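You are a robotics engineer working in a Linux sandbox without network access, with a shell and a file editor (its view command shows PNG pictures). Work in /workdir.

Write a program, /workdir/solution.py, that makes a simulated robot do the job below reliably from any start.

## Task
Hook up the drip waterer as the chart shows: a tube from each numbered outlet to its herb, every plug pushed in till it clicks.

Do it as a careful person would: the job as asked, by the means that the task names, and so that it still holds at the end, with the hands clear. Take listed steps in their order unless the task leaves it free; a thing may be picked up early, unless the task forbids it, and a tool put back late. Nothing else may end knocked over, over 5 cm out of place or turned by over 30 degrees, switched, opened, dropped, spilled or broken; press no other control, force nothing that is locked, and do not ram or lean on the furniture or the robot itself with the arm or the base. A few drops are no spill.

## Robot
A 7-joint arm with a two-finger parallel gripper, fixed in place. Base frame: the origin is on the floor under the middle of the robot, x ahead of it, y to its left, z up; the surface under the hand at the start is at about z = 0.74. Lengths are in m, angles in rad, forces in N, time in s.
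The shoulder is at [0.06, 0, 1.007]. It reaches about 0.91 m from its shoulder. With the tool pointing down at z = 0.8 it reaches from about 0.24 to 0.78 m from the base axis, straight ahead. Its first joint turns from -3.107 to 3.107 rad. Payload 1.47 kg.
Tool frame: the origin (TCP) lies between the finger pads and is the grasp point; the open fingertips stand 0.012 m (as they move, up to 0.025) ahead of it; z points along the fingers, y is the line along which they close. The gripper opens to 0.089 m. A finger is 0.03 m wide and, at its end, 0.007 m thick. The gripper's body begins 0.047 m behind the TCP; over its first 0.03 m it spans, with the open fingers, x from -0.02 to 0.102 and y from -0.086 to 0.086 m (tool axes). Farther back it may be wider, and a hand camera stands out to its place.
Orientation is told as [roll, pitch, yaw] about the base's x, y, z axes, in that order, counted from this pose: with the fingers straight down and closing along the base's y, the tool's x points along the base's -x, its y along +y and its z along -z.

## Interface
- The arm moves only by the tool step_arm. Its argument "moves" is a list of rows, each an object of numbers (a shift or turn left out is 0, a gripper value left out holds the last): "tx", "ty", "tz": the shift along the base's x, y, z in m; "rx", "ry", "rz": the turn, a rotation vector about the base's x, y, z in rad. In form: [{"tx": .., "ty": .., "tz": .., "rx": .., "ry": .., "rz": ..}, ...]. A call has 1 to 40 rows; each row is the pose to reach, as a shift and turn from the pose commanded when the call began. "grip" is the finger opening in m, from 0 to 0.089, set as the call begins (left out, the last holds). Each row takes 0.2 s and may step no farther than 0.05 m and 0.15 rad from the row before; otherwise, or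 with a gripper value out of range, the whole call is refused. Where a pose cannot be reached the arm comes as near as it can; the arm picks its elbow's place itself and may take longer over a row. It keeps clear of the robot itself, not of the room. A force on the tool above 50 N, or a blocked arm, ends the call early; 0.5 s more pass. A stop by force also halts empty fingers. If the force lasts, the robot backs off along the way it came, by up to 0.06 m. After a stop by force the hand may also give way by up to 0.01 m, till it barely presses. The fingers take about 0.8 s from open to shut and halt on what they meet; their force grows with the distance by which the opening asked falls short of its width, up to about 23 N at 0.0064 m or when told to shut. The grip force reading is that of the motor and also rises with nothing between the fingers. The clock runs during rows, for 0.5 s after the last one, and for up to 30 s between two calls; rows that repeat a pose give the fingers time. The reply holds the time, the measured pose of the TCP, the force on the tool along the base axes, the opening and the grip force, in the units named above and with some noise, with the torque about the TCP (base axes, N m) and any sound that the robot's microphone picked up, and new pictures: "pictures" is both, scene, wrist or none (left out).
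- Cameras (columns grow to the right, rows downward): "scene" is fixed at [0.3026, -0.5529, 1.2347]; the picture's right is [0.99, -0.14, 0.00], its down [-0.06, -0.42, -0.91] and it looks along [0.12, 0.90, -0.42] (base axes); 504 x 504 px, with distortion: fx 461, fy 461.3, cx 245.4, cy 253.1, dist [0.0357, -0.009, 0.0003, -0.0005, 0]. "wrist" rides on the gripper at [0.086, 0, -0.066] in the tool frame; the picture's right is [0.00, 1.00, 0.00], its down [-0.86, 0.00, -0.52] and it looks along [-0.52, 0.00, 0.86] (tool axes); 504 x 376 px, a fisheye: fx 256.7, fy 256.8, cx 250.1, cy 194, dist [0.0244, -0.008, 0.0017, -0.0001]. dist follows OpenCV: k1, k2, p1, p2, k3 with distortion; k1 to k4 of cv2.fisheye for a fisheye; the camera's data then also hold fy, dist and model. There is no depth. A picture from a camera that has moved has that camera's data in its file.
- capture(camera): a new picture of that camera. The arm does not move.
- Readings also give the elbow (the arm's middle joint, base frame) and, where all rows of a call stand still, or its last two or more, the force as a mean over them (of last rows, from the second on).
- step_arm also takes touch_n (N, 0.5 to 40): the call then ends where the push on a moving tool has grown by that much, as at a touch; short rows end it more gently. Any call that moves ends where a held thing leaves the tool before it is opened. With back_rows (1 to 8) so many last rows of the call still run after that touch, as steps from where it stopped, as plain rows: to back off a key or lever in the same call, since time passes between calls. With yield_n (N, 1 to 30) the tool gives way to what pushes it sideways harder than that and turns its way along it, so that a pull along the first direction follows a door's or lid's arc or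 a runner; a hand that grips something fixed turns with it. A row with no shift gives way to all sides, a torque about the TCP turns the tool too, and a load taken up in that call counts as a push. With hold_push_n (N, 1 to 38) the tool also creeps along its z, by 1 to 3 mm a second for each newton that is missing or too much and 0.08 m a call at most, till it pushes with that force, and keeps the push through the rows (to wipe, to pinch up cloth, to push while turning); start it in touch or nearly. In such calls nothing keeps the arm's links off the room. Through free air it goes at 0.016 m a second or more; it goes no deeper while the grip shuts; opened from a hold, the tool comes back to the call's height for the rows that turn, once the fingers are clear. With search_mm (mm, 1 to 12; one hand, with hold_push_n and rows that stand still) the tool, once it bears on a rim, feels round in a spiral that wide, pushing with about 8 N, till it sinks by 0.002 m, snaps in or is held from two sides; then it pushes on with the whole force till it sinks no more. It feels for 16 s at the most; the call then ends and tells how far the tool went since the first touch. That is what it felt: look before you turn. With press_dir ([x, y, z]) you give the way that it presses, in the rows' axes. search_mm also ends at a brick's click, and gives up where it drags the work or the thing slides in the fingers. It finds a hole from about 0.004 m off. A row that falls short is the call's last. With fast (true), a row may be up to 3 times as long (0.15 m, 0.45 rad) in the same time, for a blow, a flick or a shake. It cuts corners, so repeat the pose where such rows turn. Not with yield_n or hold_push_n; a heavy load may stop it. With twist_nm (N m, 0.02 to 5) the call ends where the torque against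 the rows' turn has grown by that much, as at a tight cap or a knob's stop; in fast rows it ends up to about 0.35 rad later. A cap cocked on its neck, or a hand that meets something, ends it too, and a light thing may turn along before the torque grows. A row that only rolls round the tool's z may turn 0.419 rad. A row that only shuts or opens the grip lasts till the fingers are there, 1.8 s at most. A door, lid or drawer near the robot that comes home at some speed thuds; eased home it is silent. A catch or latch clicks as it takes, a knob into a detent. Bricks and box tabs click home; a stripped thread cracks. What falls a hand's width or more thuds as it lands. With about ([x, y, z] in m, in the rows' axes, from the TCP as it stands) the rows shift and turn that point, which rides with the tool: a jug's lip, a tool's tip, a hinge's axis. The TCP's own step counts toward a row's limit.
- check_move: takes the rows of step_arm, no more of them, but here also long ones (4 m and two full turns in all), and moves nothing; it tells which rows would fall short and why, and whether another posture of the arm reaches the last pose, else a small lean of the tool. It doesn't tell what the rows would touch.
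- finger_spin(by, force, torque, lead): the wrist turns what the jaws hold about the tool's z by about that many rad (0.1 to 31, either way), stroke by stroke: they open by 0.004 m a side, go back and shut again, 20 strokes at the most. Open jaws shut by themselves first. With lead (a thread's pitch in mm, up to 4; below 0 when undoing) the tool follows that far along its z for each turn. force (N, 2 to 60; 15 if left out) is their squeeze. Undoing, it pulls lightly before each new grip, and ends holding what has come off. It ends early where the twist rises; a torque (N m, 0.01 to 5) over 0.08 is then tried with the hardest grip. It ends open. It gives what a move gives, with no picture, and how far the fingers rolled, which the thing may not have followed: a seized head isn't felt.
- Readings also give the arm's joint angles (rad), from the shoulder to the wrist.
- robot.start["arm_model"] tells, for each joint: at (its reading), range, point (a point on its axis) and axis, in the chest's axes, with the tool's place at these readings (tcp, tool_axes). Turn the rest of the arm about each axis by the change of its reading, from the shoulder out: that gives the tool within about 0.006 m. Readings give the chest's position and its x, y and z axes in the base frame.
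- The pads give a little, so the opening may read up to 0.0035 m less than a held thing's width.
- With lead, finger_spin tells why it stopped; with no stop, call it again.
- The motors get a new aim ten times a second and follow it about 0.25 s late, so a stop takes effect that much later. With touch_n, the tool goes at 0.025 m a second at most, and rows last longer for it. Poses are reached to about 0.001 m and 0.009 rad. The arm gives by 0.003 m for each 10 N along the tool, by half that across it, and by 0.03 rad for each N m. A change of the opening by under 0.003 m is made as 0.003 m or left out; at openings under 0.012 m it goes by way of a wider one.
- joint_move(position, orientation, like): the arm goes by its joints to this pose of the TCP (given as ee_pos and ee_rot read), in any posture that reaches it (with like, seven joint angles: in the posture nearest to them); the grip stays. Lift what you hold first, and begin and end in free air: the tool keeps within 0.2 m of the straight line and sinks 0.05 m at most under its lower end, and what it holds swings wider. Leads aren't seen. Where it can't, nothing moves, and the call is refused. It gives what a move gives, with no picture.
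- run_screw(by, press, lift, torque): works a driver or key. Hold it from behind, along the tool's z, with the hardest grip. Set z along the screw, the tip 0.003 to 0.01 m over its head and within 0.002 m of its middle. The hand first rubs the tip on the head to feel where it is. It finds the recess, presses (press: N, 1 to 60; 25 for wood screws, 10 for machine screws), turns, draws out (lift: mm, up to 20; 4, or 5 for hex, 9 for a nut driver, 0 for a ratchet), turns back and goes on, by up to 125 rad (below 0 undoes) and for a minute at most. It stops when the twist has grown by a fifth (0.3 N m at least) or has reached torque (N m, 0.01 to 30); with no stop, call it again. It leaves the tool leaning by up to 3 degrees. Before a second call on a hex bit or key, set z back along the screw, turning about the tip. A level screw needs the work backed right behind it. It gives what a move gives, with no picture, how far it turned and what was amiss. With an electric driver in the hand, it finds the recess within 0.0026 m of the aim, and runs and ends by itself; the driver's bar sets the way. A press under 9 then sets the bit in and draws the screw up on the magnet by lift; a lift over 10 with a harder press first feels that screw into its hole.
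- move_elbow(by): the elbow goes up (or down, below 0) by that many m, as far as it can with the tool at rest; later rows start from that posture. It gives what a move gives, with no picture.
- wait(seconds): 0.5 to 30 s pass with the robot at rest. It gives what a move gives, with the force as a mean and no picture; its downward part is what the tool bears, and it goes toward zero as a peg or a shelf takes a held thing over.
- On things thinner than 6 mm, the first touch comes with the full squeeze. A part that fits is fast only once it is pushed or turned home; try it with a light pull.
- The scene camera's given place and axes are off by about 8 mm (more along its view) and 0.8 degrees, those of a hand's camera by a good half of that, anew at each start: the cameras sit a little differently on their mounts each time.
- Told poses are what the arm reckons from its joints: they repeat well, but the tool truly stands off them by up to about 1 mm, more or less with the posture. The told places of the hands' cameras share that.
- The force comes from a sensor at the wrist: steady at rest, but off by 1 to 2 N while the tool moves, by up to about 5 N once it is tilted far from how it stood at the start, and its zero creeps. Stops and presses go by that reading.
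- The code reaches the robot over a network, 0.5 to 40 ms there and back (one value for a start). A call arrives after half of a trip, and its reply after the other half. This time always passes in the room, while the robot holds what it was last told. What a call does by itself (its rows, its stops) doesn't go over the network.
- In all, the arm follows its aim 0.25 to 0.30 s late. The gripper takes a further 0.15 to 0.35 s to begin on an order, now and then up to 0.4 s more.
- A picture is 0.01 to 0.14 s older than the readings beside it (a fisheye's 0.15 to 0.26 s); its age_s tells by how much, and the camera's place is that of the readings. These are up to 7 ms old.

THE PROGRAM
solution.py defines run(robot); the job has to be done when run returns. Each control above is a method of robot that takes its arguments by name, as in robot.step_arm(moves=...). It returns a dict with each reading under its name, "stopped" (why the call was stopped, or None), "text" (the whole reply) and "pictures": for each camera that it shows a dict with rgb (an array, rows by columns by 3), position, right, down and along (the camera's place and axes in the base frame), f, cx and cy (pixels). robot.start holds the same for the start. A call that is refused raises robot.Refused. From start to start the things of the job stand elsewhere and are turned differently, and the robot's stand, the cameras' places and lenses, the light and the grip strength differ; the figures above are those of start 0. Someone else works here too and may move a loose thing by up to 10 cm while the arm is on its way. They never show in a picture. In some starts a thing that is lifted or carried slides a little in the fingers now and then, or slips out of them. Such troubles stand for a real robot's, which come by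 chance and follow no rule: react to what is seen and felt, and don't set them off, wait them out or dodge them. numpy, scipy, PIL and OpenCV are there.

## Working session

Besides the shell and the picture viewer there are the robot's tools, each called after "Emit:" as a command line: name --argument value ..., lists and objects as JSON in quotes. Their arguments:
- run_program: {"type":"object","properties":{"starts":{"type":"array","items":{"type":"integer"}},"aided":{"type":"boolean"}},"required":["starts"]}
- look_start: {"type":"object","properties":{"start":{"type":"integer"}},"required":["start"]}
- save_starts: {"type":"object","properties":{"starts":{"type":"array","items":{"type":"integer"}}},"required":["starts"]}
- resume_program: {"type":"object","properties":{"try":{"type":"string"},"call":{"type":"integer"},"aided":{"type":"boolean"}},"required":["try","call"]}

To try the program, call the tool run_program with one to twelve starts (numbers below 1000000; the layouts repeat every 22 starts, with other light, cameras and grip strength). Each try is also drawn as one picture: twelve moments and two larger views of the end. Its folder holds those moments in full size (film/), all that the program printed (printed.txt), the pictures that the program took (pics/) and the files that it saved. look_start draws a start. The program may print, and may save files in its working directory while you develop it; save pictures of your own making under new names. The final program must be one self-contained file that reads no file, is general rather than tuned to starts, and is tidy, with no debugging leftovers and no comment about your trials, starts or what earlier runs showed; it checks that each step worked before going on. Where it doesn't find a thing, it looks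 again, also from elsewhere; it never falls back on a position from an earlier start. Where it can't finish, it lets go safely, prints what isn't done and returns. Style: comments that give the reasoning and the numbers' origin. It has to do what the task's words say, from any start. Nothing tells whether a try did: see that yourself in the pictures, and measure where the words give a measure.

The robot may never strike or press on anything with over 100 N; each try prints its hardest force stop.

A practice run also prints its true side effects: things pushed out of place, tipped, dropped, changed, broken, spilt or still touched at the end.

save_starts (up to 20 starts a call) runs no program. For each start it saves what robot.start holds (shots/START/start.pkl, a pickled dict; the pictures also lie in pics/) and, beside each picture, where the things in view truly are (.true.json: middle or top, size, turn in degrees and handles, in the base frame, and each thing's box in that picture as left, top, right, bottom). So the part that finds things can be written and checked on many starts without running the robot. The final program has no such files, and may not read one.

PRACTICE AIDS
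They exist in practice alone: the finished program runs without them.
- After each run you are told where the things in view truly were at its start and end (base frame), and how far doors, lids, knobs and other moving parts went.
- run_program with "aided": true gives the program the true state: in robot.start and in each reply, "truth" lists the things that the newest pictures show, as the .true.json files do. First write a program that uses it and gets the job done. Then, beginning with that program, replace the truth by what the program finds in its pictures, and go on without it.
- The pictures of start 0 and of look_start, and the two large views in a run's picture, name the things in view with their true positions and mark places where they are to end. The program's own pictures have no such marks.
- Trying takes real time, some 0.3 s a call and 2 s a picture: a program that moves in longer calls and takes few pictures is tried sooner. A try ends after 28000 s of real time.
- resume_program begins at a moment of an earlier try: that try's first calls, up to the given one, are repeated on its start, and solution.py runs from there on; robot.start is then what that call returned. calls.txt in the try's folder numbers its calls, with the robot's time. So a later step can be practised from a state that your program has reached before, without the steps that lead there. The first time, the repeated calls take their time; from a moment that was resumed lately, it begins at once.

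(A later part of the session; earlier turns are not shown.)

```bash
cd /workdir && sed -n 1,240p src/i_job.py
```

```text
# ---------------------------------------------------------------- the job

CARRY_Z = TABLE + 0.105     # of a carried plug: over the tubes that arch down from the sockets, and the rims
ROOM = PLUG_GAP / 2 + FINGER
RESTING = CUBE / 2 + STEM_R + 0.0018    # of a stem on a cube over the hole; the plug tips up a little at the touch


class Job:
    def __init__(self, robot):
        self.arm = Arm(robot)
        self.bench = Bench(self.arm)

    # -------- choosing

    def hindrance(self, plug, socket):
        """0 for a plug that can be taken as it lies, 1 if it has to be moved first."""
        bench = self.bench
        if (plug.hidden or plug.troubles or not lies_well(plug) or bench.edge_distance(plug.centre)[0] < 0.015
                or plan_plug_grasp(plug, socket, bench.boxes)[1] is None):
            return 1.0
        room = Clutter(bench.plugs, plug, 0.06).room(plug.centre, plug.heading)
        return float(np.clip((ROOM + 0.004 - room) / 0.01, 0, 1))

    def choose(self):
        """The next plug and its socket. A tube that has been begun is finished first."""
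        bench = self.bench
        for plug in bench.plugs:
            if plug.mate.socket and not plug.socket and not bench.partner[plug.mate.socket].plugged:
                return plug, bench.partner[plug.mate.socket]
        spans = {outlet: bench.partner[outlet].mouth - outlet.mouth for outlet in bench.sockets[:5]
                 if not (outlet.plugged or bench.partner[outlet].plugged)}
        # Long links go first: they have the least slack for finding a way past the loops of others.
        long = [outlet for outlet in spans if norm(spans[outlet]) > 0.22]
        loose = [plug for plug in bench.plugs if not (plug.socket or plug.mate.socket)]
        out = {plug: -bench.row.to_local(plug.tube)[:, 0].mean() for plug in loose}
        options = []
        for outlet in long or spans:
            span, herb = spans[outlet], bench.partner[outlet]
            # Of links to the same side, the one whose outlet is nearest to that side leads; the fuller side is begun.
            alike = [other for other in long or spans if spans[other] @ span > 0]
            if any((other.mouth - outlet.mouth) @ span > 0 for other in alike):
                continue
            # The plugs keep their sides, so that the tube hangs in an open U.
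            plugs = sorted((plug for plug in loose if (plug.centre - plug.mate.centre) @ span > 0), key=out.get)
            for rank, plug in enumerate(plugs):
                # The long links take the tubes nearest the boxes, which would else be left under their loops.
                # They take them from the outside in, so that no loop sweeps a loose tube before it.
                beyond = rank + 1 - len(long)
                cost = max(0.5 * beyond, -0.2 * beyond) if long else norm(plug.centre - herb.mouth)
                cost += 0.7 * self.hindrance(plug, herb) + 0.2 * min(plug.troubles, 6) - 0.3 * len(alike) - norm(span)
                options.append((cost, plug, herb))
        if not options:
            raise Setback('the tubes do not lead where they should')
        return min(options, key=lambda option: option[0])[1:]

    def misplaced(self):
        """A plug that sits in a socket without having clicked, or at the wrong end of a tube."""
        for plug in self.bench.plugs:
            if plug.socket and (not plug.socket.clicked or plug.socket.box is self.bench.boxes[0]
                                and plug.mate.socket not in (None, self.bench.partner[plug.socket])):
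                return plug
        return None

    # -------- taking hold and letting go

    def look_down_at(self, point, pose, pictures=2):
        """Close pictures of a point: one from the side for its height, the last from straight above."""
        aside = 0.08 * ahead(self.bench.row.heading) * (1 if norm((point - SHOULDER)[:2]) < 0.36 else -1)
        camera = at_height(point, max(TABLE + 0.235, point[2] + 0.2))
        return [self.bench.look(camera + shift, pose.heading, max(pose.lean, 10 * DEG), 0.18) for shift in (aside, 0)[-pictures:]]

    def look_closely(self, plug, pose):
        """Places a plug exactly, and returns the picture from above it."""
        views = self.look_down_at(plug.centre, pose)
        seen, share = fit_plug(views, plug, [other for other in self.bench.plugs if other is not plug and not other.hidden])
        say('close', round(share, 2), ((seen.centre - plug.centre) * 1000).round(1), 'z %.1f turn %.0f pitch %.0f' % ((seen.centre[2] - TABLE) * 1000, wrap(seen.heading - plug.heading) / DEG, seen.pitch / DEG))  #dbg
        if share < 0.55 or norm((seen.centre - plug.centre)[:2]) > 0.012 or abs(wrap(seen.heading - plug.heading)) > 0.4:
            raise Setback('a plug is no longer where it was')
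        plug.centre, plug.heading, plug.pitch = seen.centre, seen.heading, seen.pitch
        return views[-1]

    def pinch(self, pose, gap, widths, touch):
        """Comes down round something, if `touch` as far as the table, and grips it. True if it is as wide as given."""
        arm, up = self.arm, attitude(pose.heading, 0.0, pose.roll) @ [0, 0, -1]
        over = pose.shifted(up * 0.03)
        if not (arm.move(over.at_height(max(arm.pos[2], over.pos[2])).within_reach(0.14, 0.65), rest=4, grip=gap)
                and arm.move(over, pose.shifted(up * 0.012), pace=0.025, rest=1)):
            return False
        goal = pose.shifted(-up * 0.005 * touch)
        arm.move(goal, pace=0.0015, touch_n=3)
        if (arm.pos - pose.pos) @ up > 0.002:       # the force reading alone may have jumped
            arm.move(goal, pace=0.001, touch_n=3)
        say('touch', ((arm.pos - pose.pos) * 1000).round(1), bool(arm.reply['stopped']))  #dbg
        if (arm.pos - pose.pos) @ up > 0.002 or norm(arm.pos - pose.pos) > 0.007:
            return False
        if touch:
            arm.shift(up * 0.0008)
        arm.shift([0, 0, 0], grip=0.0)
        say('grip', arm.opening)  #dbg
        return widths[0] < arm.opening < widths[1]

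    def let_go(self):
        """Opens just enough to clear what was held, and rises."""
        arm = self.arm
        if arm.opening < PLUG_GAP - 0.003:
            arm.shift([0, 0, 0], grip=PLUG_GAP + 0.001 if arm.opening > 0.009 else TUBE_GAP)
        pose = arm.pose
        if pose.pos[2] < FREE_Z - 0.005:
            clear = pose.shifted(attitude(pose.heading, 0.0, pose.roll) @ [0, 0, -0.03])
            arm.move(clear, clear.at_height(max(FREE_Z, clear.pos[2])).within_reach(), pace=0.03)

    def take(self, plug, socket):
        """Grips a plug for its socket and returns how it sits in the hand."""
        boxes = self.bench.boxes
        view = self.look_closely(plug, plan_plug_grasp(plug, socket, boxes)[1])
        plug.troubles += 1
        if lies_reversed(view, plug) or not lies_well(plug) or free_width(view, plug) < ROOM - 0.001:
            say('unfit', lies_reversed(view, plug), lies_well(plug), free_width(view, plug))  #dbg
            raise Setback('a plug could not be gripped where it lay')
        # Heights from pictures are good to about 0.004, so a plug within that is taken to lie flat on the table.
        flat = plug.centre[2] < TABLE + PLUG_R + 0.004
        if flat:
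            plug.centre[2], plug.pitch = TABLE + PLUG_R, plug.pitch * (abs(plug.pitch) > 9 * DEG)
        pose = plan_plug_grasp(plug, socket, boxes)[1]
        say('free', free_width(view, plug), pose and 'lean %.0f roll %.0f stretch %.2f' % (pose.lean / DEG, pose.roll / DEG, pose.stretch()))  #dbg
        plug.handled = plug.mate.handled = True
        if pose is None or not self.pinch(pose, PLUG_GAP, (0.013, 0.0162), flat):
            raise Setback('a plug could not be gripped where it lay')
        plug.troubles = 0
        if flat:    # the fingers have just touched the table, which tells its true height
            plug.centre[2] += self.arm.pos[2] - pose.pos[2]
        return Hold(self.arm.pose, plug)

    def spot_cost(self, plug, centres, headings, own):
        """How poor a place on the table is for taking a plug up again."""
        bench = self.bench
        centres = np.c_[centres[:, :2], np.full(len(centres), TABLE + PLUG_R)]
        out = centres - SHOULDER
        reach = norm(out[:, :2])
        room = Clutter(bench.plugs, plug, own).room(centres, headings)
        shortfalls = [(0.04 - room) * 25, np.minimum((ROOM + 0.007 - room) * 150, 1.5),
                      (0.085 - np.min([box.distance(centres, from_above=True) for box in bench.boxes], axis=0)) * 25,
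                      (0.05 - bench.edge_distance(centres)) * 40, (0.27 - reach) * 30, (reach - 0.72) * 15,
                      (np.abs(wrap(bearing(out) - headings)) - 2.2) * 2]
        if plug.mate.socket:
            shortfalls.append((norm(centres - plug.mate.rear) - 0.52) * 50)
        return np.maximum(shortfalls, 0).sum(0)

    def clear_spot(self, plug):
        """Cost, shift and turn to a better place. A tube gives way to the side, but springs back lengthwise."""
        shifts = Frame([0, 0, 0], plug.heading).grid(*[np.arange(-0.16, 0.161, 0.01)] * 2, 0.0).reshape(-1, 3)
        turns = np.arctan(shifts @ left_of(plug.heading) / 0.18)
        costs = (self.spot_cost(plug, plug.centre + shifts, plug.heading + turns, 0.3) + 3 * norm(shifts)
                 + 3 * np.abs(shifts @ ahead(plug.heading)) + plug.troubles * (norm(shifts) < 0.025))
        best = costs.argmin()
        return costs[best], shifts[best], turns[best]

    def set_down(self, pose, over):
        """Takes what is held over to a pose on the table, `over` metres above it, and lowers it there."""
        arm = self.arm
        arm.move(arm.pose.at_height(max(arm.pos[2], pose.pos[2] + over)), pace=0.01, touch_n=8)
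        arm.move(pose.at_height(arm.pos[2]), pace=0.02, touch_n=8)
        # The fingertips stay 0.003 off the table, which is as well as its height is known.
        floor = max(pose.pos[2] + 0.001, TABLE + 0.003 - lowest_tip(arm.axes))
        arm.move(arm.pose.at_height(floor + 0.008), pace=0.01, touch_n=5)
        arm.move(arm.pose.at_height(floor), pace=0.002, touch_n=3)

    def lifts(self, plug):
        """Ways of picking a plug out by its top, each as its cost and the action. Such a grip clears the tubes beside it."""
        bench = self.bench
        if plug.hidden or abs(plug.pitch) > 20 * DEG or min(norm(p.centre - plug.centre) for p in bench.plugs if p is not plug) < 0.024:
            return
        clutter = Clutter(bench.plugs, plug, 0.36)
        # With the fingers over only one end of the body, they also miss a tube that lies across its other end.
        for along in (0.0, 0.018, -0.018):
            point = plug.centre + along * ahead(plug.heading)
            cost, pose = plan_pinch(point, plug.heading, bench.boxes, (0,), (0,), plug.centre[2] - 0.0018)
            cost += 0.3 * bool(along) + 2 * clutter.overlaid(plug, along) + 0.8 * (plug.troubles > 1) + self.clear_spot(plug)[0]
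            yield cost, functools.partial(self.move_by_top, plug, pose, along)

    def pulls(self, plug):
        """Ways of dragging a plug clear by its tube, each as its cost and the action."""
        bench, tube, mate = self.bench, plug.tube, plug.mate
        clutter, stations = Clutter(bench.plugs, plug, TUBE_LENGTH), np.arange(3, min(len(tube), Tracer.STEPS) - 4)
        onward = bearing(tube[stations + 2] - tube[stations - 2])
        rooms = clutter.room(tube[stations], onward, (-0.012, 0, 0.012)) - FINGER
        costs = (200 * np.maximum(TUBE_GAP / 2 + 0.003 - rooms, 0) + 0.012 * stations
                 + 9 * ((tube[stations, 2] > TABLE + 0.022) | (bench.edge_distance(tube[stations]) < 0.015)))
        shifts = Frame([0, 0, 0], 0.0).grid(*[np.arange(-0.28, 0.281, 0.02)] * 2, 0.0).reshape(-1, 3)
        for stretch in np.array_split(np.arange(len(stations)), 9):
            best = stretch[costs[stretch].argmin()]
            k, way = stations[best], onward[best]
            cost, pose = plan_pinch(at_height(tube[k], TABLE + TUBE_R), way, bench.boxes, (0, 20, 40), (0,), TABLE + 0.0008)
            if cost + costs[best] > 9:
                continue
            ends, along = tube[k] + shifts, shifts @ ahead(way)
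            chains = dragged(np.r_[tube[k:0:-2], [plug.rear, plug.centre]], shifts)
            barred = ((along < -0.2 * norm(shifts)) | (norm(chains[:, -1] - plug.centre[:2]) < 0.025)
                      | (bench.edge_distance(ends) < 0.02)
                      | (np.min([box.distance(ends, True) for box in bench.boxes], axis=0) < 0.07)
                      | np.array([strain(pose.shifted(shift)) > 0.9 for shift in shifts]))
            spots = self.spot_cost(plug, chains[:, -1], bearing(chains[:, -1] - chains[:, -2]), TUBE_LENGTH) + 3 * norm(shifts)
            if mate.socket:
                barred |= norm(ends - mate.rear) > TUBE_LENGTH - k * Tracer.STRIDE - 0.02
            else:   # the rest of the tube is pushed along before the hand
                pushed = mate.centre + np.maximum(along, 0)[:, None] * ahead(mate.heading) * 0.7 + shifts * 0.3
                spots += 0.5 * self.spot_cost(mate, pushed, np.full(len(shifts), mate.heading), TUBE_LENGTH)
            spots += 9 * barred
            gap = float(np.clip(2 * rooms[best] - 0.006, TUBE_GAP, PLUG_GAP))
            yield (cost + costs[best] + spots.min() + 0.4,
                   functools.partial(self.move_by_tube, plug, tube[k], pose, gap, shifts[spots.argmin()]))

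    def rearrange(self, plug):
        """Moves a plug that can't be taken as it lies to where it can; after repeated failures, by the next best way."""
        options = sorted((option for option in [*self.lifts(plug), *self.pulls(plug)] if option[0] < 9), key=lambda o: o[0])
        say('rearrange', plug.troubles, [(round(float(c), 2), a.args[2] if len(a.args) == 3 else int(np.argmin(norm(plug.tube - a.args[1])))) for c, a in options])  #dbg
        plug.troubles += 1
        if not options:
            raise Setback('a plug lies where the hand can reach neither it nor its tube')
        options[max(plug.troubles - 2, 0) % len(options)][1]()

    def move_by_top(self, plug, pose, along):
        self.look_closely(plug, pose)
        heading = plug.heading + np.pi * (np.cos(pose.heading - plug.heading) < 0)
        if plug.centre[2] < TABLE + PLUG_R + 0.002:
            plug.centre[2] = TABLE + PLUG_R
        pose = pinch_pose(plug.centre + along * ahead(plug.heading), heading, 0.0, 0.0, plug.centre[2] - 0.0018)
        plug.handled = plug.mate.handled = True
        if not self.pinch(pose, PLUG_GAP, (0.011, 0.022), False):
            raise Setback('a plug could not be picked out')
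        _, shift, turn = self.clear_spot(plug)
        say('by top', self.bench.row.axes @ shift, round(turn / DEG))  #dbg
        self.set_down(Pose(pose.pos + shift + UP * (TABLE + PLUG_R - plug.centre[2]), heading + turn), 0.025)
        plug.centre, plug.heading, plug.troubles = at_height(plug.centre + shift, TABLE + PLUG_R), plug.heading + turn, 0

    def move_by_tube(self, plug, point, pose, gap, shift):
        view = self.look_down_at(point, pose, 1)[0]
        aside = np.arange(-0.009, 0.0091, 0.0005)
```

```bash
cd /workdir && sed -n 241,480p src/i_job.py
```

```text
        profile = view.sample(view.rubber, Frame(point, pose.heading).grid([-0.005, 0, 0.005], aside, point[2])).mean(0)
        profile = ndimage.uniform_filter1d(profile, 11)
        best = np.argmax(profile - 10 * np.abs(aside))
        say('by tube', self.bench.row.to_local(point).round(3), self.bench.row.axes @ shift, profile[best], aside[best], gap)  #dbg
        pose = pose.shifted(left_of(pose.heading) * aside[best])
        plug.handled = plug.mate.handled = True
        if profile[best] < 0.4 or not self.pinch(pose, gap, (0.0025, 0.008), True):
            raise Setback('a tube could not be gripped')
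        self.set_down(pose.shifted(shift), 0.02)

    # -------- carrying and plugging in

    def carry(self, plug, hold, socket):
        """Lifts the plug and takes it along the row, turning it, so that it comes straight at the socket."""
        arm, bench, row = self.arm, self.bench, self.bench.row
        roll = insertion_roll(hold, socket, bench.boxes)[1]
        start, goal = (at_height(p, CARRY_Z) for p in (plug.shoulder - 0.015 * plug.axis, socket.mouth - 0.06 * ahead(socket.heading)))
        (u, v, _), (goal_u, goal_v, _) = row.to_local([start, goal])
        lane = np.clip(u, goal_u - 0.09, goal_u - 0.05)
        first = hold.pose_for(start, plug.heading, arm.pose.roll)
        last = hold.pose_for(goal, socket.heading, roll)
        yaw = arm.yaw_between(first, last, arm.wrist_turn)
        poses = [arm.pose.shifted(UP * 0.02), first.within_reach()]
        for share in (1 / 3, 2 / 3, 1):
            point = row.to_base([u + (lane - u) * min(2 * share, 1), v + (goal_v - v) * share, CARRY_Z])
            room = min(box.distance(at_height(point, SOCKET_Z)) for box in bench.boxes)
            point -= ahead(row.heading) * max(0.09 - room, 0)
            poses.append(hold.pose_for(point, plug.heading + yaw * share, roll * share).within_reach())
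        if not arm.move(*poses, last.within_reach(), pace=0.04, rest=2, touch_n=8, pictures='wrist') or arm.opening < 0.011:
            raise Setback('a tube caught on the way' if arm.opening > 0.011 else 'a plug slipped out of the fingers')

    def lay_down(self, plug, hold):
        """Lays a plug that is still in the hand at the nearest clear place."""
        arm = self.arm
        plug.centre = at_height(arm.pos + arm.axes @ hold.shoulder - ahead(arm.pose.heading) * BODY / 2, TABLE + PLUG_R)
        plug.heading, plug.pitch = arm.pose.heading, 0.0
        if arm.opening > 0.011:
            _, shift, turn = self.clear_spot(plug)
            plug.centre, plug.heading = plug.centre + shift, plug.heading + turn
            self.set_down(hold.pose_for(plug.shoulder, plug.heading).within_reach(), CARRY_Z - TABLE)

    def before(self, hold, socket, back, up):
        """The pose that holds the plug's shoulder `back` before the socket's mouth and `up` above it."""
        roll = insertion_roll(hold, socket, self.bench.boxes)[1]
        return hold.pose_for(socket.mouth - back * ahead(socket.heading) + up * UP, socket.heading, roll)

    def offset(self, hold, socket):
        """The shoulder from the socket's mouth: into it, to the left and up."""
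        return socket.box.frame.axes @ (self.arm.pos + self.arm.axes @ hold.shoulder - socket.mouth)

    def line_up(self, hold, socket):
        """Goes by pictures of the plug in the hand and of the cubes to bring the stem just before and above its cube."""
        arm, box, view = self.arm, socket.box, self.bench.view()
        if hold.match(view) < 0.1:
            say('no plug in hand?')  #dbg
        # From afar the cubes stand against the shaded box and show weakly; close up they must show clearly.
        frame, contrast = settle_frame([view], box.frame, box.offsets, 0.009, 0.0)
        say('cube', round(contrast, 2), (box.frame.to_local(frame.origin)[:2] * 1000).round(1))  #dbg
        if contrast < 0.08:
            raise Setback('a box is no longer where it was')
        box.frame = frame
        if not arm.move(self.before(hold, socket, 0.02, 0.023), pace=0.02, rest=2, touch_n=6, pictures='wrist'):
            raise Setback('something is in the way of a socket')
        frame, contrast = settle_frame([self.bench.view()], box.frame, [socket.offset], 0.005, 0.0)
        say('cube', round(contrast, 2), (box.frame.to_local(frame.origin)[:2] * 1000).round(1))  #dbg
        if contrast < 0.2:
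            raise Setback('a box is no longer where it was')
        box.frame = frame

    def feel_height(self, hold, socket):
        """Lowers the stem onto the cube. The hole forgives only 0.002 up or down, less than the camera can tell."""
        arm, felt = self.arm, 0.0
        if not arm.move(self.before(hold, socket, 0.007, 0.023), pace=0.004, rest=2, touch_n=4):
            return False
        for _ in range(6):
            rows = int((self.offset(hold, socket)[2] - RESTING + 0.009) / 0.0005)
            if rows < 2 or not arm.shift(-UP * 0.0005 * rows, rows, touch_n=1)['stopped']:
                break
            # In motion the reading wanders by as much as this light touch, so one far from the expected height is repeated.
            felt, last = self.offset(hold, socket)[2] - RESTING, felt
            say('felt', round(felt * 1000, 1))  #dbg
            if abs(felt) < 0.0025 or abs(felt - last) < 0.0005:
                hold.lower(felt, arm.axes)
                return True
        return False

    def twist(self, hold, socket, advance, rows=8):
        """Two twists to and fro about the plug's axis, while the hand is told to go on by `advance`.

        They are slow, 0.04 rad a row: in quicker ones the arm strays from the axis and shakes the box along.
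        """
        swings = np.r_[np.tile(np.r_[1:4, 4:-4:-1, -4:1] / 4, 2), 0, 0]
        self.arm.step([np.r_[advance * min((i + 1) / rows, 1), ahead(socket.heading) * TWIST * swing]
                       for i, swing in enumerate(swings)], about=(self.arm.axes @ hold.shoulder).tolist())

    def twist_with(self, hold, socket, push, tare):
        """Twists under a push along the socket (a pull if below 0), giving way to what presses sideways."""
        way, force = ahead(socket.heading), self.arm.force - tare
        # The arm gives about 0.0005 per newton along the plug, less than half of that across it.
        self.twist(hold, socket, way * np.clip((push + force @ way) * 0.0005, -0.005, 0.0022)
                   + (force - (force @ way) * way) * 0.0002)
        say('twist', (self.offset(hold, socket) * 1000).round(1), (socket.box.frame.axes @ (self.arm.force - tare)).round(1), self.arm.reply.get('heard'))  #dbg

    def push_home(self, hold, socket):
        """Pushes the plug in with a to-and-fro twist; True at the click, else it is drawn out again.

        Pushed straight, the fit takes about 17 N, and a box may slide at half of that. A twist uses the fit's
        friction up sideways, so that the plug creeps home under about 8 N.
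        """
        arm, way = self.arm, ahead(socket.heading)
        if not arm.move(*(self.before(hold, socket, back, up) for back, up in ((0.008, 0.017), (0.016, 0.017), (0.016, 0.0))),
                        pace=0.005, rest=2):
            return False
        tare = arm.force
        self.twist(hold, socket, way * 0.012, 20)
        say('enter', (self.offset(hold, socket) * 1000).round(1), (socket.box.frame.axes @ (arm.force - tare)).round(1))  #dbg
        for k in range(20):
            self.twist_with(hold, socket, min(7.5 + 0.6 * k, 15), tare)
            if any(word in str(arm.reply.get('heard')) for word in ('snap', 'click')):
                arm.shift(way * ((arm.force - tare) @ way) * 0.0004, rest=1)
                return True
            depth = self.offset(hold, socket)[0]
            if arm.opening < 0.011 or k and depth < -0.009:     # a stem that has missed the hole stays that far short
                break
            if depth > 0.007:       # the box is sliding; without a twist, the fit holds well enough to draw it back
                arm.shift(-way * (depth + 0.01), 10, rest=1)
                say('ratchet', (self.offset(hold, socket) * 1000).round(1), (socket.box.frame.axes @ (arm.force - tare)).round(1))  #dbg
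                arm.shift(way * ((arm.force - tare) @ way + 4) * 0.0005, 4, rest=2)
        self.draw_out(hold, socket, tare)
        return False

    def draw_out(self, hold, socket, tare):
        """Twists the plug out of the socket and backs off; False if it stays in."""
        arm, way = self.arm, ahead(socket.heading)
        for _ in range(14):
            if not arm.move(arm.pose.shifted(-way * 0.004), pace=0.001, rest=2, touch_n=6 - min((arm.force - tare) @ way, 0)) \
                    or (arm.force - tare) @ way > 3:
                self.twist_with(hold, socket, -9, tare)
            if self.offset(hold, socket)[0] < -0.018:
                return (arm.force - tare) @ way < 4
        return False

    def plug_in(self, hold, socket):
        arm = self.arm
        for _ in range(3):
            self.line_up(hold, socket)
            if self.feel_height(hold, socket) and self.push_home(hold, socket):
                return
            if not arm.move(self.before(hold, socket, 0.03, max(self.offset(hold, socket)[2], 0) + 0.004),
                            self.before(hold, socket, 0.06, CARRY_Z - SOCKET_Z), pace=0.01, rest=2, touch_n=8, pictures='wrist'):
                break
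        raise Setback(f'a plug did not click into {socket.name}')

    def connect(self, plug, socket):
        hold = self.take(plug, socket)
        try:
            self.carry(plug, hold, socket)
            self.plug_in(hold, socket)
        except Setback:
            # A plug that is stuck half way is left in its socket; the next look finds it there.
            if norm(self.offset(hold, socket)) > 0.018:
                self.lay_down(plug, hold)
            raise
        socket.plugged = socket.clicked = True
        plug.socket, plug.centre, plug.heading = socket, socket.seated_plug().centre, socket.heading

    def unplug(self, plug):
        socket, boxes = plug.socket, self.bench.boxes
        pose = plan_plug_grasp(plug, socket, boxes)[1]
        if pose is not None:
            self.look_closely(plug, pose)
            plug.centre[2], plug.heading, plug.pitch = SOCKET_Z, socket.heading, 0.0
            pose = plan_plug_grasp(plug, socket, boxes)[1]
        if pose is None or not self.pinch(pose, PLUG_GAP, (0.013, 0.0162), False):
            raise Setback(f'the plug in {socket.name} could not be gripped')
        hold = Hold(self.arm.pose, plug)
        self.arm.shift([0, 0, 0], rest=2)
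        if not self.draw_out(hold, socket, self.arm.force):
            raise Setback(f'the plug in {socket.name} could not be drawn out')
        socket.plugged, plug.socket, plug.handled, plug.mate.handled = False, None, True, True
        self.arm.move(self.before(hold, socket, 0.06, 0.02), pace=0.01, touch_n=8)
        self.lay_down(plug, hold)

    def advance(self):
        """Does the one thing that the bench, as just seen, calls for."""
        plug = self.misplaced()
        if plug:
            say('== unplug', plug.socket.name)  #dbg
            return self.unplug(plug)
        plug, socket = self.choose()
        self.arm.unwind()
        say('== next', socket.name, self.bench.row.to_local(plug.centre).round(3), round(wrap(plug.heading - self.bench.row.heading) / DEG), round(self.hindrance(plug, socket), 2))  #dbg
        return self.connect(plug, socket) if self.hindrance(plug, socket) < 1 else self.rearrange(plug)

    def work(self):
        """Looks, acts and looks again until a look shows all five tubes in place. Returns what stopped it, if any."""
        bench, setbacks = self.bench, []
        for _ in range(60):
            try:
                if bench.partner:
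                    bench.take_stock()
                else:
                    bench.study()
                if not bench.open_links():
                    return None
                self.advance()
            except (Setback, self.arm.robot.Refused) as setback:
                say('SETBACK', setback)  #dbg
                setbacks.append(setback)
            self.let_go()
            if len(setbacks) == 20:
                return setbacks[-1]
            if len(setbacks) == 6 or _ > 19: return 'dev cap'  #dbg
        return 'the tubes could not be sorted out'


def run(robot):
    job = Job(robot)
    try:
        trouble = job.work()
    except Exception as error:      # whatever it was, the hand must not be left holding or touching anything
        say(__import__('traceback').format_exc())  #dbg
        trouble = repr(error)
        job.let_go()
    if trouble:
        print(f'Stopped: {trouble}.')
        for outlet in job.bench.open_links():
            print(f'Not done: the tube from {outlet.name} to its herb.')
    else:
        print('All five tubes are plugged in as the chart shows.')
```

```bash
cd /workdir && cat src/c_plugs.py src/d_boxes.py
```

```text
# ---------------------------------------------------------------- plugs

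class Plug:
    """Centre of the orange body and the way its stem points."""

    def __init__(self, centre, heading, pitch=0.0):
        self.centre, self.heading, self.pitch = np.array(centre, float), heading, pitch
        self.socket = None      # the socket it sits in
        self.mate = None        # the plug at the other end of its tube
        self.tube = None        # points of that tube, from this end on
        self.regret = {}        # by how much the tubes fit worse if another plug is taken as the mate
        self.troubles = 0       # failed tries at taking it where it lies now
        self.hidden = False     # not seen itself, only reckoned from where its tube runs
        self.handled = False    # the hand has moved it or its tube since it was seen
        self.way_known = False  # an earlier look already told its stem from its collar

    @property
    def axis(self):
        return ahead(self.heading) * np.cos(self.pitch) + UP * np.sin(self.pitch)

    @property
    def shoulder(self):
        return self.centre + self.axis * BODY / 2

    @property
    def rear(self):
        return self.centre - self.axis * (BODY / 2 + COLLAR)

    def reversed(self):
        return Plug(self.centre, wrap(self.heading + np.pi), -self.pitch)


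def rod_cover(rays, eye, plug, first, last, radius, blur):
    """How much of each pixel a rod along the plug's axis covers; it runs from `first` to `last` on that axis."""
    axis, to_eye = plug.axis, eye - plug.centre
    cos = rays @ axis
    sin = np.sqrt(np.maximum(1 - cos * cos, 1e-3))
    beside = np.cross(axis, rays) @ to_eye / sin
    along = (to_eye @ axis - cos * (rays @ to_eye)) / (sin * sin)
    end_face = np.sqrt(np.maximum(radius ** 2 - beside ** 2, 1e-8)) * np.abs(cos) / sin
    inside = ((last - first) / 2 + end_face - np.abs(along - (first + last) / 2)) * sin
    return (1 + np.tanh((radius - np.abs(beside)) / blur)) * (1 + np.tanh(inside / blur)) / 4


def patch_around(view, point, radius):
    """Rows and columns of the clear pixels within `radius` of a point, as seen from the camera."""
    size = radius * view.focal[0] / norm(point - view.pos)
    column, row = view.project(point)
    span = np.arange(-int(size) - 1, int(size) + 2)
    rows, columns = (a.ravel() for a in np.meshgrid(span + int(row), span + int(column)))
    near = ((np.hypot(columns - column, rows - row) < size) & (rows >= 0) & (columns >= 0)
            & (rows < view.seen.shape[0]) & (columns < view.seen.shape[1]))
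    rows, columns = rows[near], columns[near]
    clear = view.seen[rows, columns] > 0.5
    return rows[clear], columns[clear], clear.sum() / (np.pi * size * size)


def fit_plug(views, guess, others=()):
    """Fits the plug's outline to the pictures; also returns how much of that outline is orange."""
    patches = []
    for view in views:
        rows, columns, share = patch_around(view, guess.centre, 0.028)
        if share > 0.7 and norm(guess.centre - view.pos) < 0.62:
            rays = view.ray(np.c_[columns, rows])
            blur = 1.1 * norm(guess.centre - view.pos) / view.focal[0]
            free = np.ones(len(rays))
            for other in others:
                if norm(other.centre - guess.centre) < 0.05:
                    free *= 1 - rod_cover(rays, view.pos, other, -BODY / 2 - blur, BODY / 2 + blur, PLUG_R + blur, blur)
            orange = view.orange[rows, columns]
            full = max(np.percentile(orange, 92), 0.5)
            patches.append((view.pos, rays, blur, free, np.minimum(orange / full, 1), view.dark[rows, columns]))
    if not patches:
        return guess, 0.0

    def plug_at(x):
        return Plug(guess.centre + x[:3], wrap(guess.heading + x[3]), guess.pitch + x[4])

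    def outlines(x):
        plug = plug_at(x)
        for eye, rays, blur, free, orange, dark in patches:
            body = rod_cover(rays, eye, plug, -half, half, PLUG_R + 0.0004, blur)
            near = 1 if (eye - guess.centre) @ guess.axis > 0 else -1
            ends = [rod_cover(rays, eye, plug, *sorted([s * half, s * (half + COLLAR)]), STEM_R, blur) for s in (near, -near)]
            yield body * (1 - ends[0]), np.maximum(ends[0], ends[1]) * (1 - body), free, orange, dark

    def misfit(x):
        parts = [np.r_[(body - orange) * free, 0.7 * ends * (1 - dark) * free]
                 for body, ends, free, orange, dark in outlines(x)]
        # Where the pictures don't say otherwise, a plug keeps its height and lies level.
        return np.concatenate(parts + [[x[2] * 60, (guess.pitch + x[4]) * 6]])

    half = BODY / 2 + 0.0008    # the orange bleeds into its surroundings by about a pixel
    scale = np.array([0.003] * 3 + [0.15] * 2)
    x = (least_squares(lambda y: misfit((y - 1) * scale), np.ones(5), diff_step=0.01, max_nfev=12, ftol=2e-3).x - 1) * scale
    shares = [(body * orange * free).sum() / max((body * free).sum(), 1) for body, _, free, orange, _ in outlines(x)]
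    return plug_at(x), float(np.median(shares))


def find_plugs(survey, barred=lambda point: False, known=(), most=10):
    """Loose plugs on and near the table: orange bars with a dark piece at each end."""
    views, span = survey.views, np.arange(-17, 18) * survey.STEP
    i, j = np.meshgrid(span, span, indexing='ij')
    turns, body_kernels, end_kernels = np.arange(12) * np.pi / 12, [], []
    for turn in turns:
        along, beside = np.abs(i * np.cos(turn) + j * np.sin(turn)), np.abs(j * np.cos(turn) - i * np.sin(turn))
        body = (along < 0.012) & (beside < 0.006)
        flank = (along < 0.012) & (beside > 0.010) & (beside < 0.016)
        ends = (along > 0.015) & (along < 0.023) & (beside < 0.003)
        body_kernels.append((body / body.sum() - 0.5 * flank / flank.sum() - 0.5 * ends / ends.sum()).ravel())
        end_kernels.append(0.3 * (ends / ends.sum()).ravel())
    candidates = []
    for lift in (0, -0.022, 0.022, 0.047, 0.075, 0.105):
        z = TABLE + PLUG_R + lift
        (orange, count), (dark, _) = survey.level('orange', z), survey.level('dark', z)
        orange = np.minimum(orange, 1)
        spots = np.argwhere(((cv2.blur(orange, (7, 7)) > 0.4) & (count > 1.2))[17:-17, 17:-17])
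        windows = [np.lib.stride_tricks.sliding_window_view(m, i.shape)[tuple(spots.T)].reshape(len(spots), i.size)
                   for m in (orange, dark)]
        scores = windows[0] @ np.array(body_kernels).T + windows[1] @ np.array(end_kernels).T
        best = np.zeros(orange.shape)
        best[tuple(spots.T)] = scores.max(1)
        for k in np.nonzero((scores.max(1) > 0.35) & (best == ndimage.maximum_filter(best, 7))[tuple(spots.T)])[0]:
            guess = Plug(survey.point(spots[k] + 17, z), survey.frame.heading + turns[scores[k].argmax()])
            candidates.append((scores[k].max() + 0.1 * (lift == 0), guess))
    plugs = []
    for _, guess in sorted(candidates, key=lambda c: -c[0])[:80]:
        taken = list(known) + plugs
        if len(plugs) < most and not barred(guess.centre) and unexplained_orange(views, guess, taken) > 0.35:
            plug, share = fit_plug(views, guess, taken)
            if share > 0.55 and not barred(plug.centre) and all(norm(plug.centre - p.centre) > 0.011 for p in taken):
                plugs.append(plug)
    return plugs


def unexplained_orange(views, guess, plugs):
    """Orange along a guessed plug that the plugs already found don't account for."""
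    points = guess.centre + np.linspace(-0.01, 0.01, 5)[:, None] * guess.axis
    shares = []
    for view in views:
        if view.sample(view.seen, points).min() > 0.5:
            rays = (points - view.pos) / norm(points - view.pos)[:, None]
            orange = np.minimum(view.sample(view.orange, points), 1)
            for plug in plugs:
                orange = orange * (1 - rod_cover(rays, view.pos, plug, -0.015, 0.015, 0.0095, 0.001))
            shares.append(orange.mean())
    return np.median(shares) if shares else 0.0


def fingertip_corners(view, side):
    half = view.opening / 2
    return view.project_tool([[x, side * y, 0.012] for x in (-0.015, 0.015) for y in (half, half + 0.007)])


def fingertip_extents(views):
    """How far the open fingers reach in the picture: up, inward and between. They alone are dark in every view."""
    bright = cv2.resize(np.percentile([v.light for v in views], 85, axis=0), None, fx=4, fy=4,
                        interpolation=cv2.INTER_CUBIC)
    extents = []
    for side in (-1, 1):
        corners = fingertip_corners(views[0], side)
        (left, top), (right, bottom) = ((corners.min(0) - 25) * 4).astype(int), ((corners.max(0) + 12) * 4).astype(int)
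        window = bright[top:bottom, left:right]
        labels, _ = ndimage.label(window < (np.percentile(window, 5) + np.percentile(window, 70)) / 2)
        rows, columns = np.nonzero(labels == 1 + np.argmax(np.bincount(labels.ravel())[1:]))
        pixels = (np.c_[columns + left, rows + top] + 0.5) / 4 - 0.5
        ways = np.array([[0.0, -1.0], [-side, 0.0], [-side * 0.94, -0.34]])
        extents.append((side, ways, (pixels @ ways.T).max(0)))
    return extents


def calibrate(views, plugs, mount):
    """The camera's true place on the hand: the one at which all views agree about where the plugs are."""
    lone = [p for p in plugs if all(q is p or norm(q.centre - p.centre) > 0.035 for q in plugs)]
    centres = np.array([p.centre for p in lone])
    sightings = []
    for view in views:
        for k, centre in enumerate(centres):
            rows, columns, share = patch_around(view, centre, 0.026)
            way = centre - view.pos
            if share > 0.9 and -way[2] > 0.62 * norm(way):
                orange = view.orange[rows, columns]
                weight = np.clip(orange / max(np.percentile(orange, 92), 0.5) - 0.25, 0, 0.5)
                if weight.sum() > 0.05 * len(rows):
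                    sightings.append((view, k, np.c_[columns, rows].T @ weight / weight.sum()))
    extents = fingertip_extents(views)

    def misfit(x):
        points = x[6:].reshape(-1, 3)
        for view in views:
            view.remount(x[:6])
        errors = [(view.project(points[k]) - pixel) / 0.4 for view, k, pixel in sightings]
        errors += [((fingertip_corners(views[0], side) @ ways.T).max(0) - extent) / 0.5
                   for side, ways, extent in extents]
        # The mount is told to about 0.5 degrees and 5 mm; most plugs lie flat on the table.
        return np.concatenate(errors + [x[:3] / (0.5 * DEG), x[3:6] / 0.005, (points[:, 2] - TABLE - PLUG_R) / 0.0005])

    x = least_squares(misfit, np.r_[mount, centres.ravel()], loss='soft_l1', x_scale=0.001, max_nfev=30).x
    for view in views:
        view.remount(x[:6])
    return x[:6]


# ---------------------------------------------------------------- the waterer and the herb boxes

class Socket:
    def __init__(self, box, offset, name):
        self.box, self.offset, self.name = box, offset, name
        self.plugged = False    # a plug is seen in it
        self.clicked = False    # and was heard to click home

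    @property
    def mouth(self):
        return self.box.frame.to_base([0, self.offset, SOCKET_Z])

    @property
    def heading(self):
        return self.box.frame.heading

    def seated_plug(self):
        plug = Plug(self.mouth - ahead(self.heading) * BODY / 2, self.heading)
        plug.socket = self
        return plug


class Box:
    """A row of sockets on a body. The frame lies in the middle of the mouths and faces into them."""

    def __init__(self, name, count, spacing, width, depth, front, height):
        self.name, self.width, self.depth, self.top = name, width, depth, TABLE + height
        self.front_depth, self.front_top = front[0], TABLE + front[1]       # the low part before the tank or plants
        # From left to right, which is how the waterer's outlets are numbered.
        self.sockets = [Socket(self, ((count - 1) / 2 - k) * spacing, f'outlet {k + 1}') for k in range(count)]
        self.offsets = np.array([socket.offset for socket in self.sockets])
        self.frame = None

    def blocks(self):
        """Lowest and highest corner of the blocks that make up the box, in its own frame."""
        half, floor = self.width / 2, SOCKET_Z - CUBE / 2
        return ([([CUBE, -half, TABLE], [self.depth, half, self.front_top]),
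                 ([self.front_depth, -half, TABLE], [self.depth, half, self.top])]
                + [([-0.045 * s.plugged, s.offset - CUBE / 2, floor], [CUBE, s.offset + CUBE / 2, floor + CUBE])
                   for s in self.sockets])

    def distance(self, points, from_above=False):
        """To the box and the plugs in it; `from_above` counts the room under an overhang as taken."""
        local, gaps = self.frame.to_local(points), []
        for low, high in self.blocks():
            low = at_height(low, TABLE - 1) if from_above else low
            gaps.append(norm(np.maximum(np.maximum(low - local, local - high), 0)))
        return np.min(gaps, axis=0)


def make_boxes():
    return [Box('waterer', 5, 0.04, 0.21, 0.184, (0.05, 0.090), 0.140),
            Box('long herb box', 3, 0.11, 0.34, 0.154, (0.07, 0.102), 0.165),
            Box('short herb box', 2, 0.12, 0.245, 0.154, (0.07, 0.102), 0.165)]


def cube_contrast(views, frame, offsets, shifts):
    """Brightness step across the outline of the black socket cubes, for each shift (u, v, turn) of the frame."""
    along = np.array([-0.006, -0.003, 0.0, 0.003, 0.006])
    total, count = np.zeros(len(shifts)), 0
    cos, sin = np.cos(shifts[:, 2:]), np.sin(shifts[:, 2:])
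    for view in views:
        eye = frame.to_local(view.pos)
        gap = max(0.0007, 1.3 * (eye[2] - SOCKET_Z) / view.focal[0])
        pairs = []
        for v, normal in itertools.product(offsets, np.array([[-1.0, 0, 0], [0, 1, 0], [0, -1, 0]])):
            edge = np.array([CUBE / 2, v, SOCKET_Z]) + normal * CUBE / 2
            if norm((eye - edge)[:2]) < 1.1 * (eye[2] - SOCKET_Z):
                # A face that is turned toward the camera ends at its lower edge.
                edge = edge + UP * CUBE / 2 * (-1 if (eye - edge) @ normal > 0 else 1)
                points = edge + along[:, None] * np.cross(normal, UP)
                pairs += list(np.stack([points - normal * gap, points + normal * gap], 1))
        if pairs:
            u, v, z = np.reshape(pairs, (-1, 3)).T
            points = frame.to_base(np.stack([u * cos - v * sin + shifts[:, :1], u * sin + v * cos + shifts[:, 1:2],
                                             z + 0 * cos], -1))
            light, seen = np.moveaxis(view.sample(np.dstack([view.tone, view.seen]), points), -1, 0)
            clear = seen.reshape(len(shifts), -1, 2).mean((0, 2)) > 0.9
            total += (light[:, 1::2] - light[:, ::2]) @ clear
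            count += clear.sum()
    return total / max(count, 1)


def settle_frame(views, frame, offsets, reach, turn):
    """Shifts and turns a box's frame until its cubes' outline fits; returns it with the contrast found."""
    for _ in range(3):
        steps = np.linspace(-1, 1, 9)
        shifts = np.array(list(itertools.product(steps * reach, steps * reach, steps * turn if turn else [0.0])))
        contrast = cube_contrast(views, frame, offsets, shifts)
        best = np.argmax(contrast - 1e-3 * norm(shifts / [reach, reach, turn or 1]))
        frame = Frame(frame.to_base([*shifts[best, :2], 0]), frame.heading + shifts[best, 2])
        reach, turn = reach / 3, turn / 3
    return frame, contrast[best]


def find_boxes(views, frame, boxes):
    """Places each box by its row of black cubes, within 40 degrees of `frame`; False if one isn't to be seen."""
    step, turns = 0.002, np.arange(-40, 41, 2) * DEG
    us, vs = np.arange(-200, 201) * step, np.arange(-380, 381) * step
    points = frame.grid(us, vs, SOCKET_Z + CUBE / 2)
    # At the height of the cubes' tops, only what stands that high is dark in every view.
    light = np.full(points.shape[:2], -1, np.float32)
    for view in views:
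        tone, seen = np.moveaxis(view.sample(np.dstack([cv2.GaussianBlur(view.tone, (0, 0), 0.5), view.seen]), points), -1, 0)
        light = np.where(seen > 0.9, np.maximum(light, np.minimum(tone, 0.8)), light)
    light[light < 0] = 0.4
    spots = {box: [] for box in boxes}
    for turn in turns:
        turned = cv2.warpAffine(light, cv2.getRotationMatrix2D((380, 200), turn / DEG, 1), light.shape[::-1],
                                flags=cv2.INTER_LINEAR | cv2.WARP_INVERSE_MAP, borderValue=0.4)
        inside, flank, front = (cv2.blur(turned, size) for size in ((7, 7), (3, 5), (7, 3)))
        around = np.min([np.roll(flank, (-1, 8), (0, 1)), np.roll(flank, (-1, -8), (0, 1)), np.roll(front, 8, 0)], axis=0)
        cubes = ndimage.maximum_filter(np.clip(around - inside - np.maximum(inside - 0.3, 0), -0.1, 0.4), 2)
        for box in boxes:
            row = np.array([np.roll(cubes, -int(round(offset / step)), 1) for offset in box.offsets])
            score = row.mean(0) + row.min(0)
            peaks = np.argwhere((score > 0.12) & (score == cv2.dilate(score, np.ones((5, 5)))))
            spots[box] += [(score[i, j], turn, us[i], vs[j]) for i, j in peaks]
    found = []
    for box in boxes:
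        tried = []
        for score, turn, u, v in sorted(spots[box], reverse=True)[:3000]:
            guess = Frame(Frame(frame.origin, frame.heading + turn).to_base([u - CUBE / 2, v, 0]), frame.heading + turn)
            centres = guess.to_base([[CUBE / 2, v, SOCKET_Z] for v in box.offsets])
            if (all(other.distance(centres).min() > 0.012 for other in found)
                    and all(norm(guess.origin - f.origin) > 0.015 for f, _ in tried)):
                settled, contrast = settle_frame(views, guess, box.offsets, 0.006, 4 * DEG)
                tried.append((settled, contrast + score))
            if len(tried) == 3:
                break
        settled, quality = max(tried, key=lambda t: t[1], default=(None, 0))
        box.quality = [round(float(t[1]), 2) for t in tried]  #dbg
        if quality < 0.4:
            return False
        box.frame = settled
        found.append(box)
    return True
```

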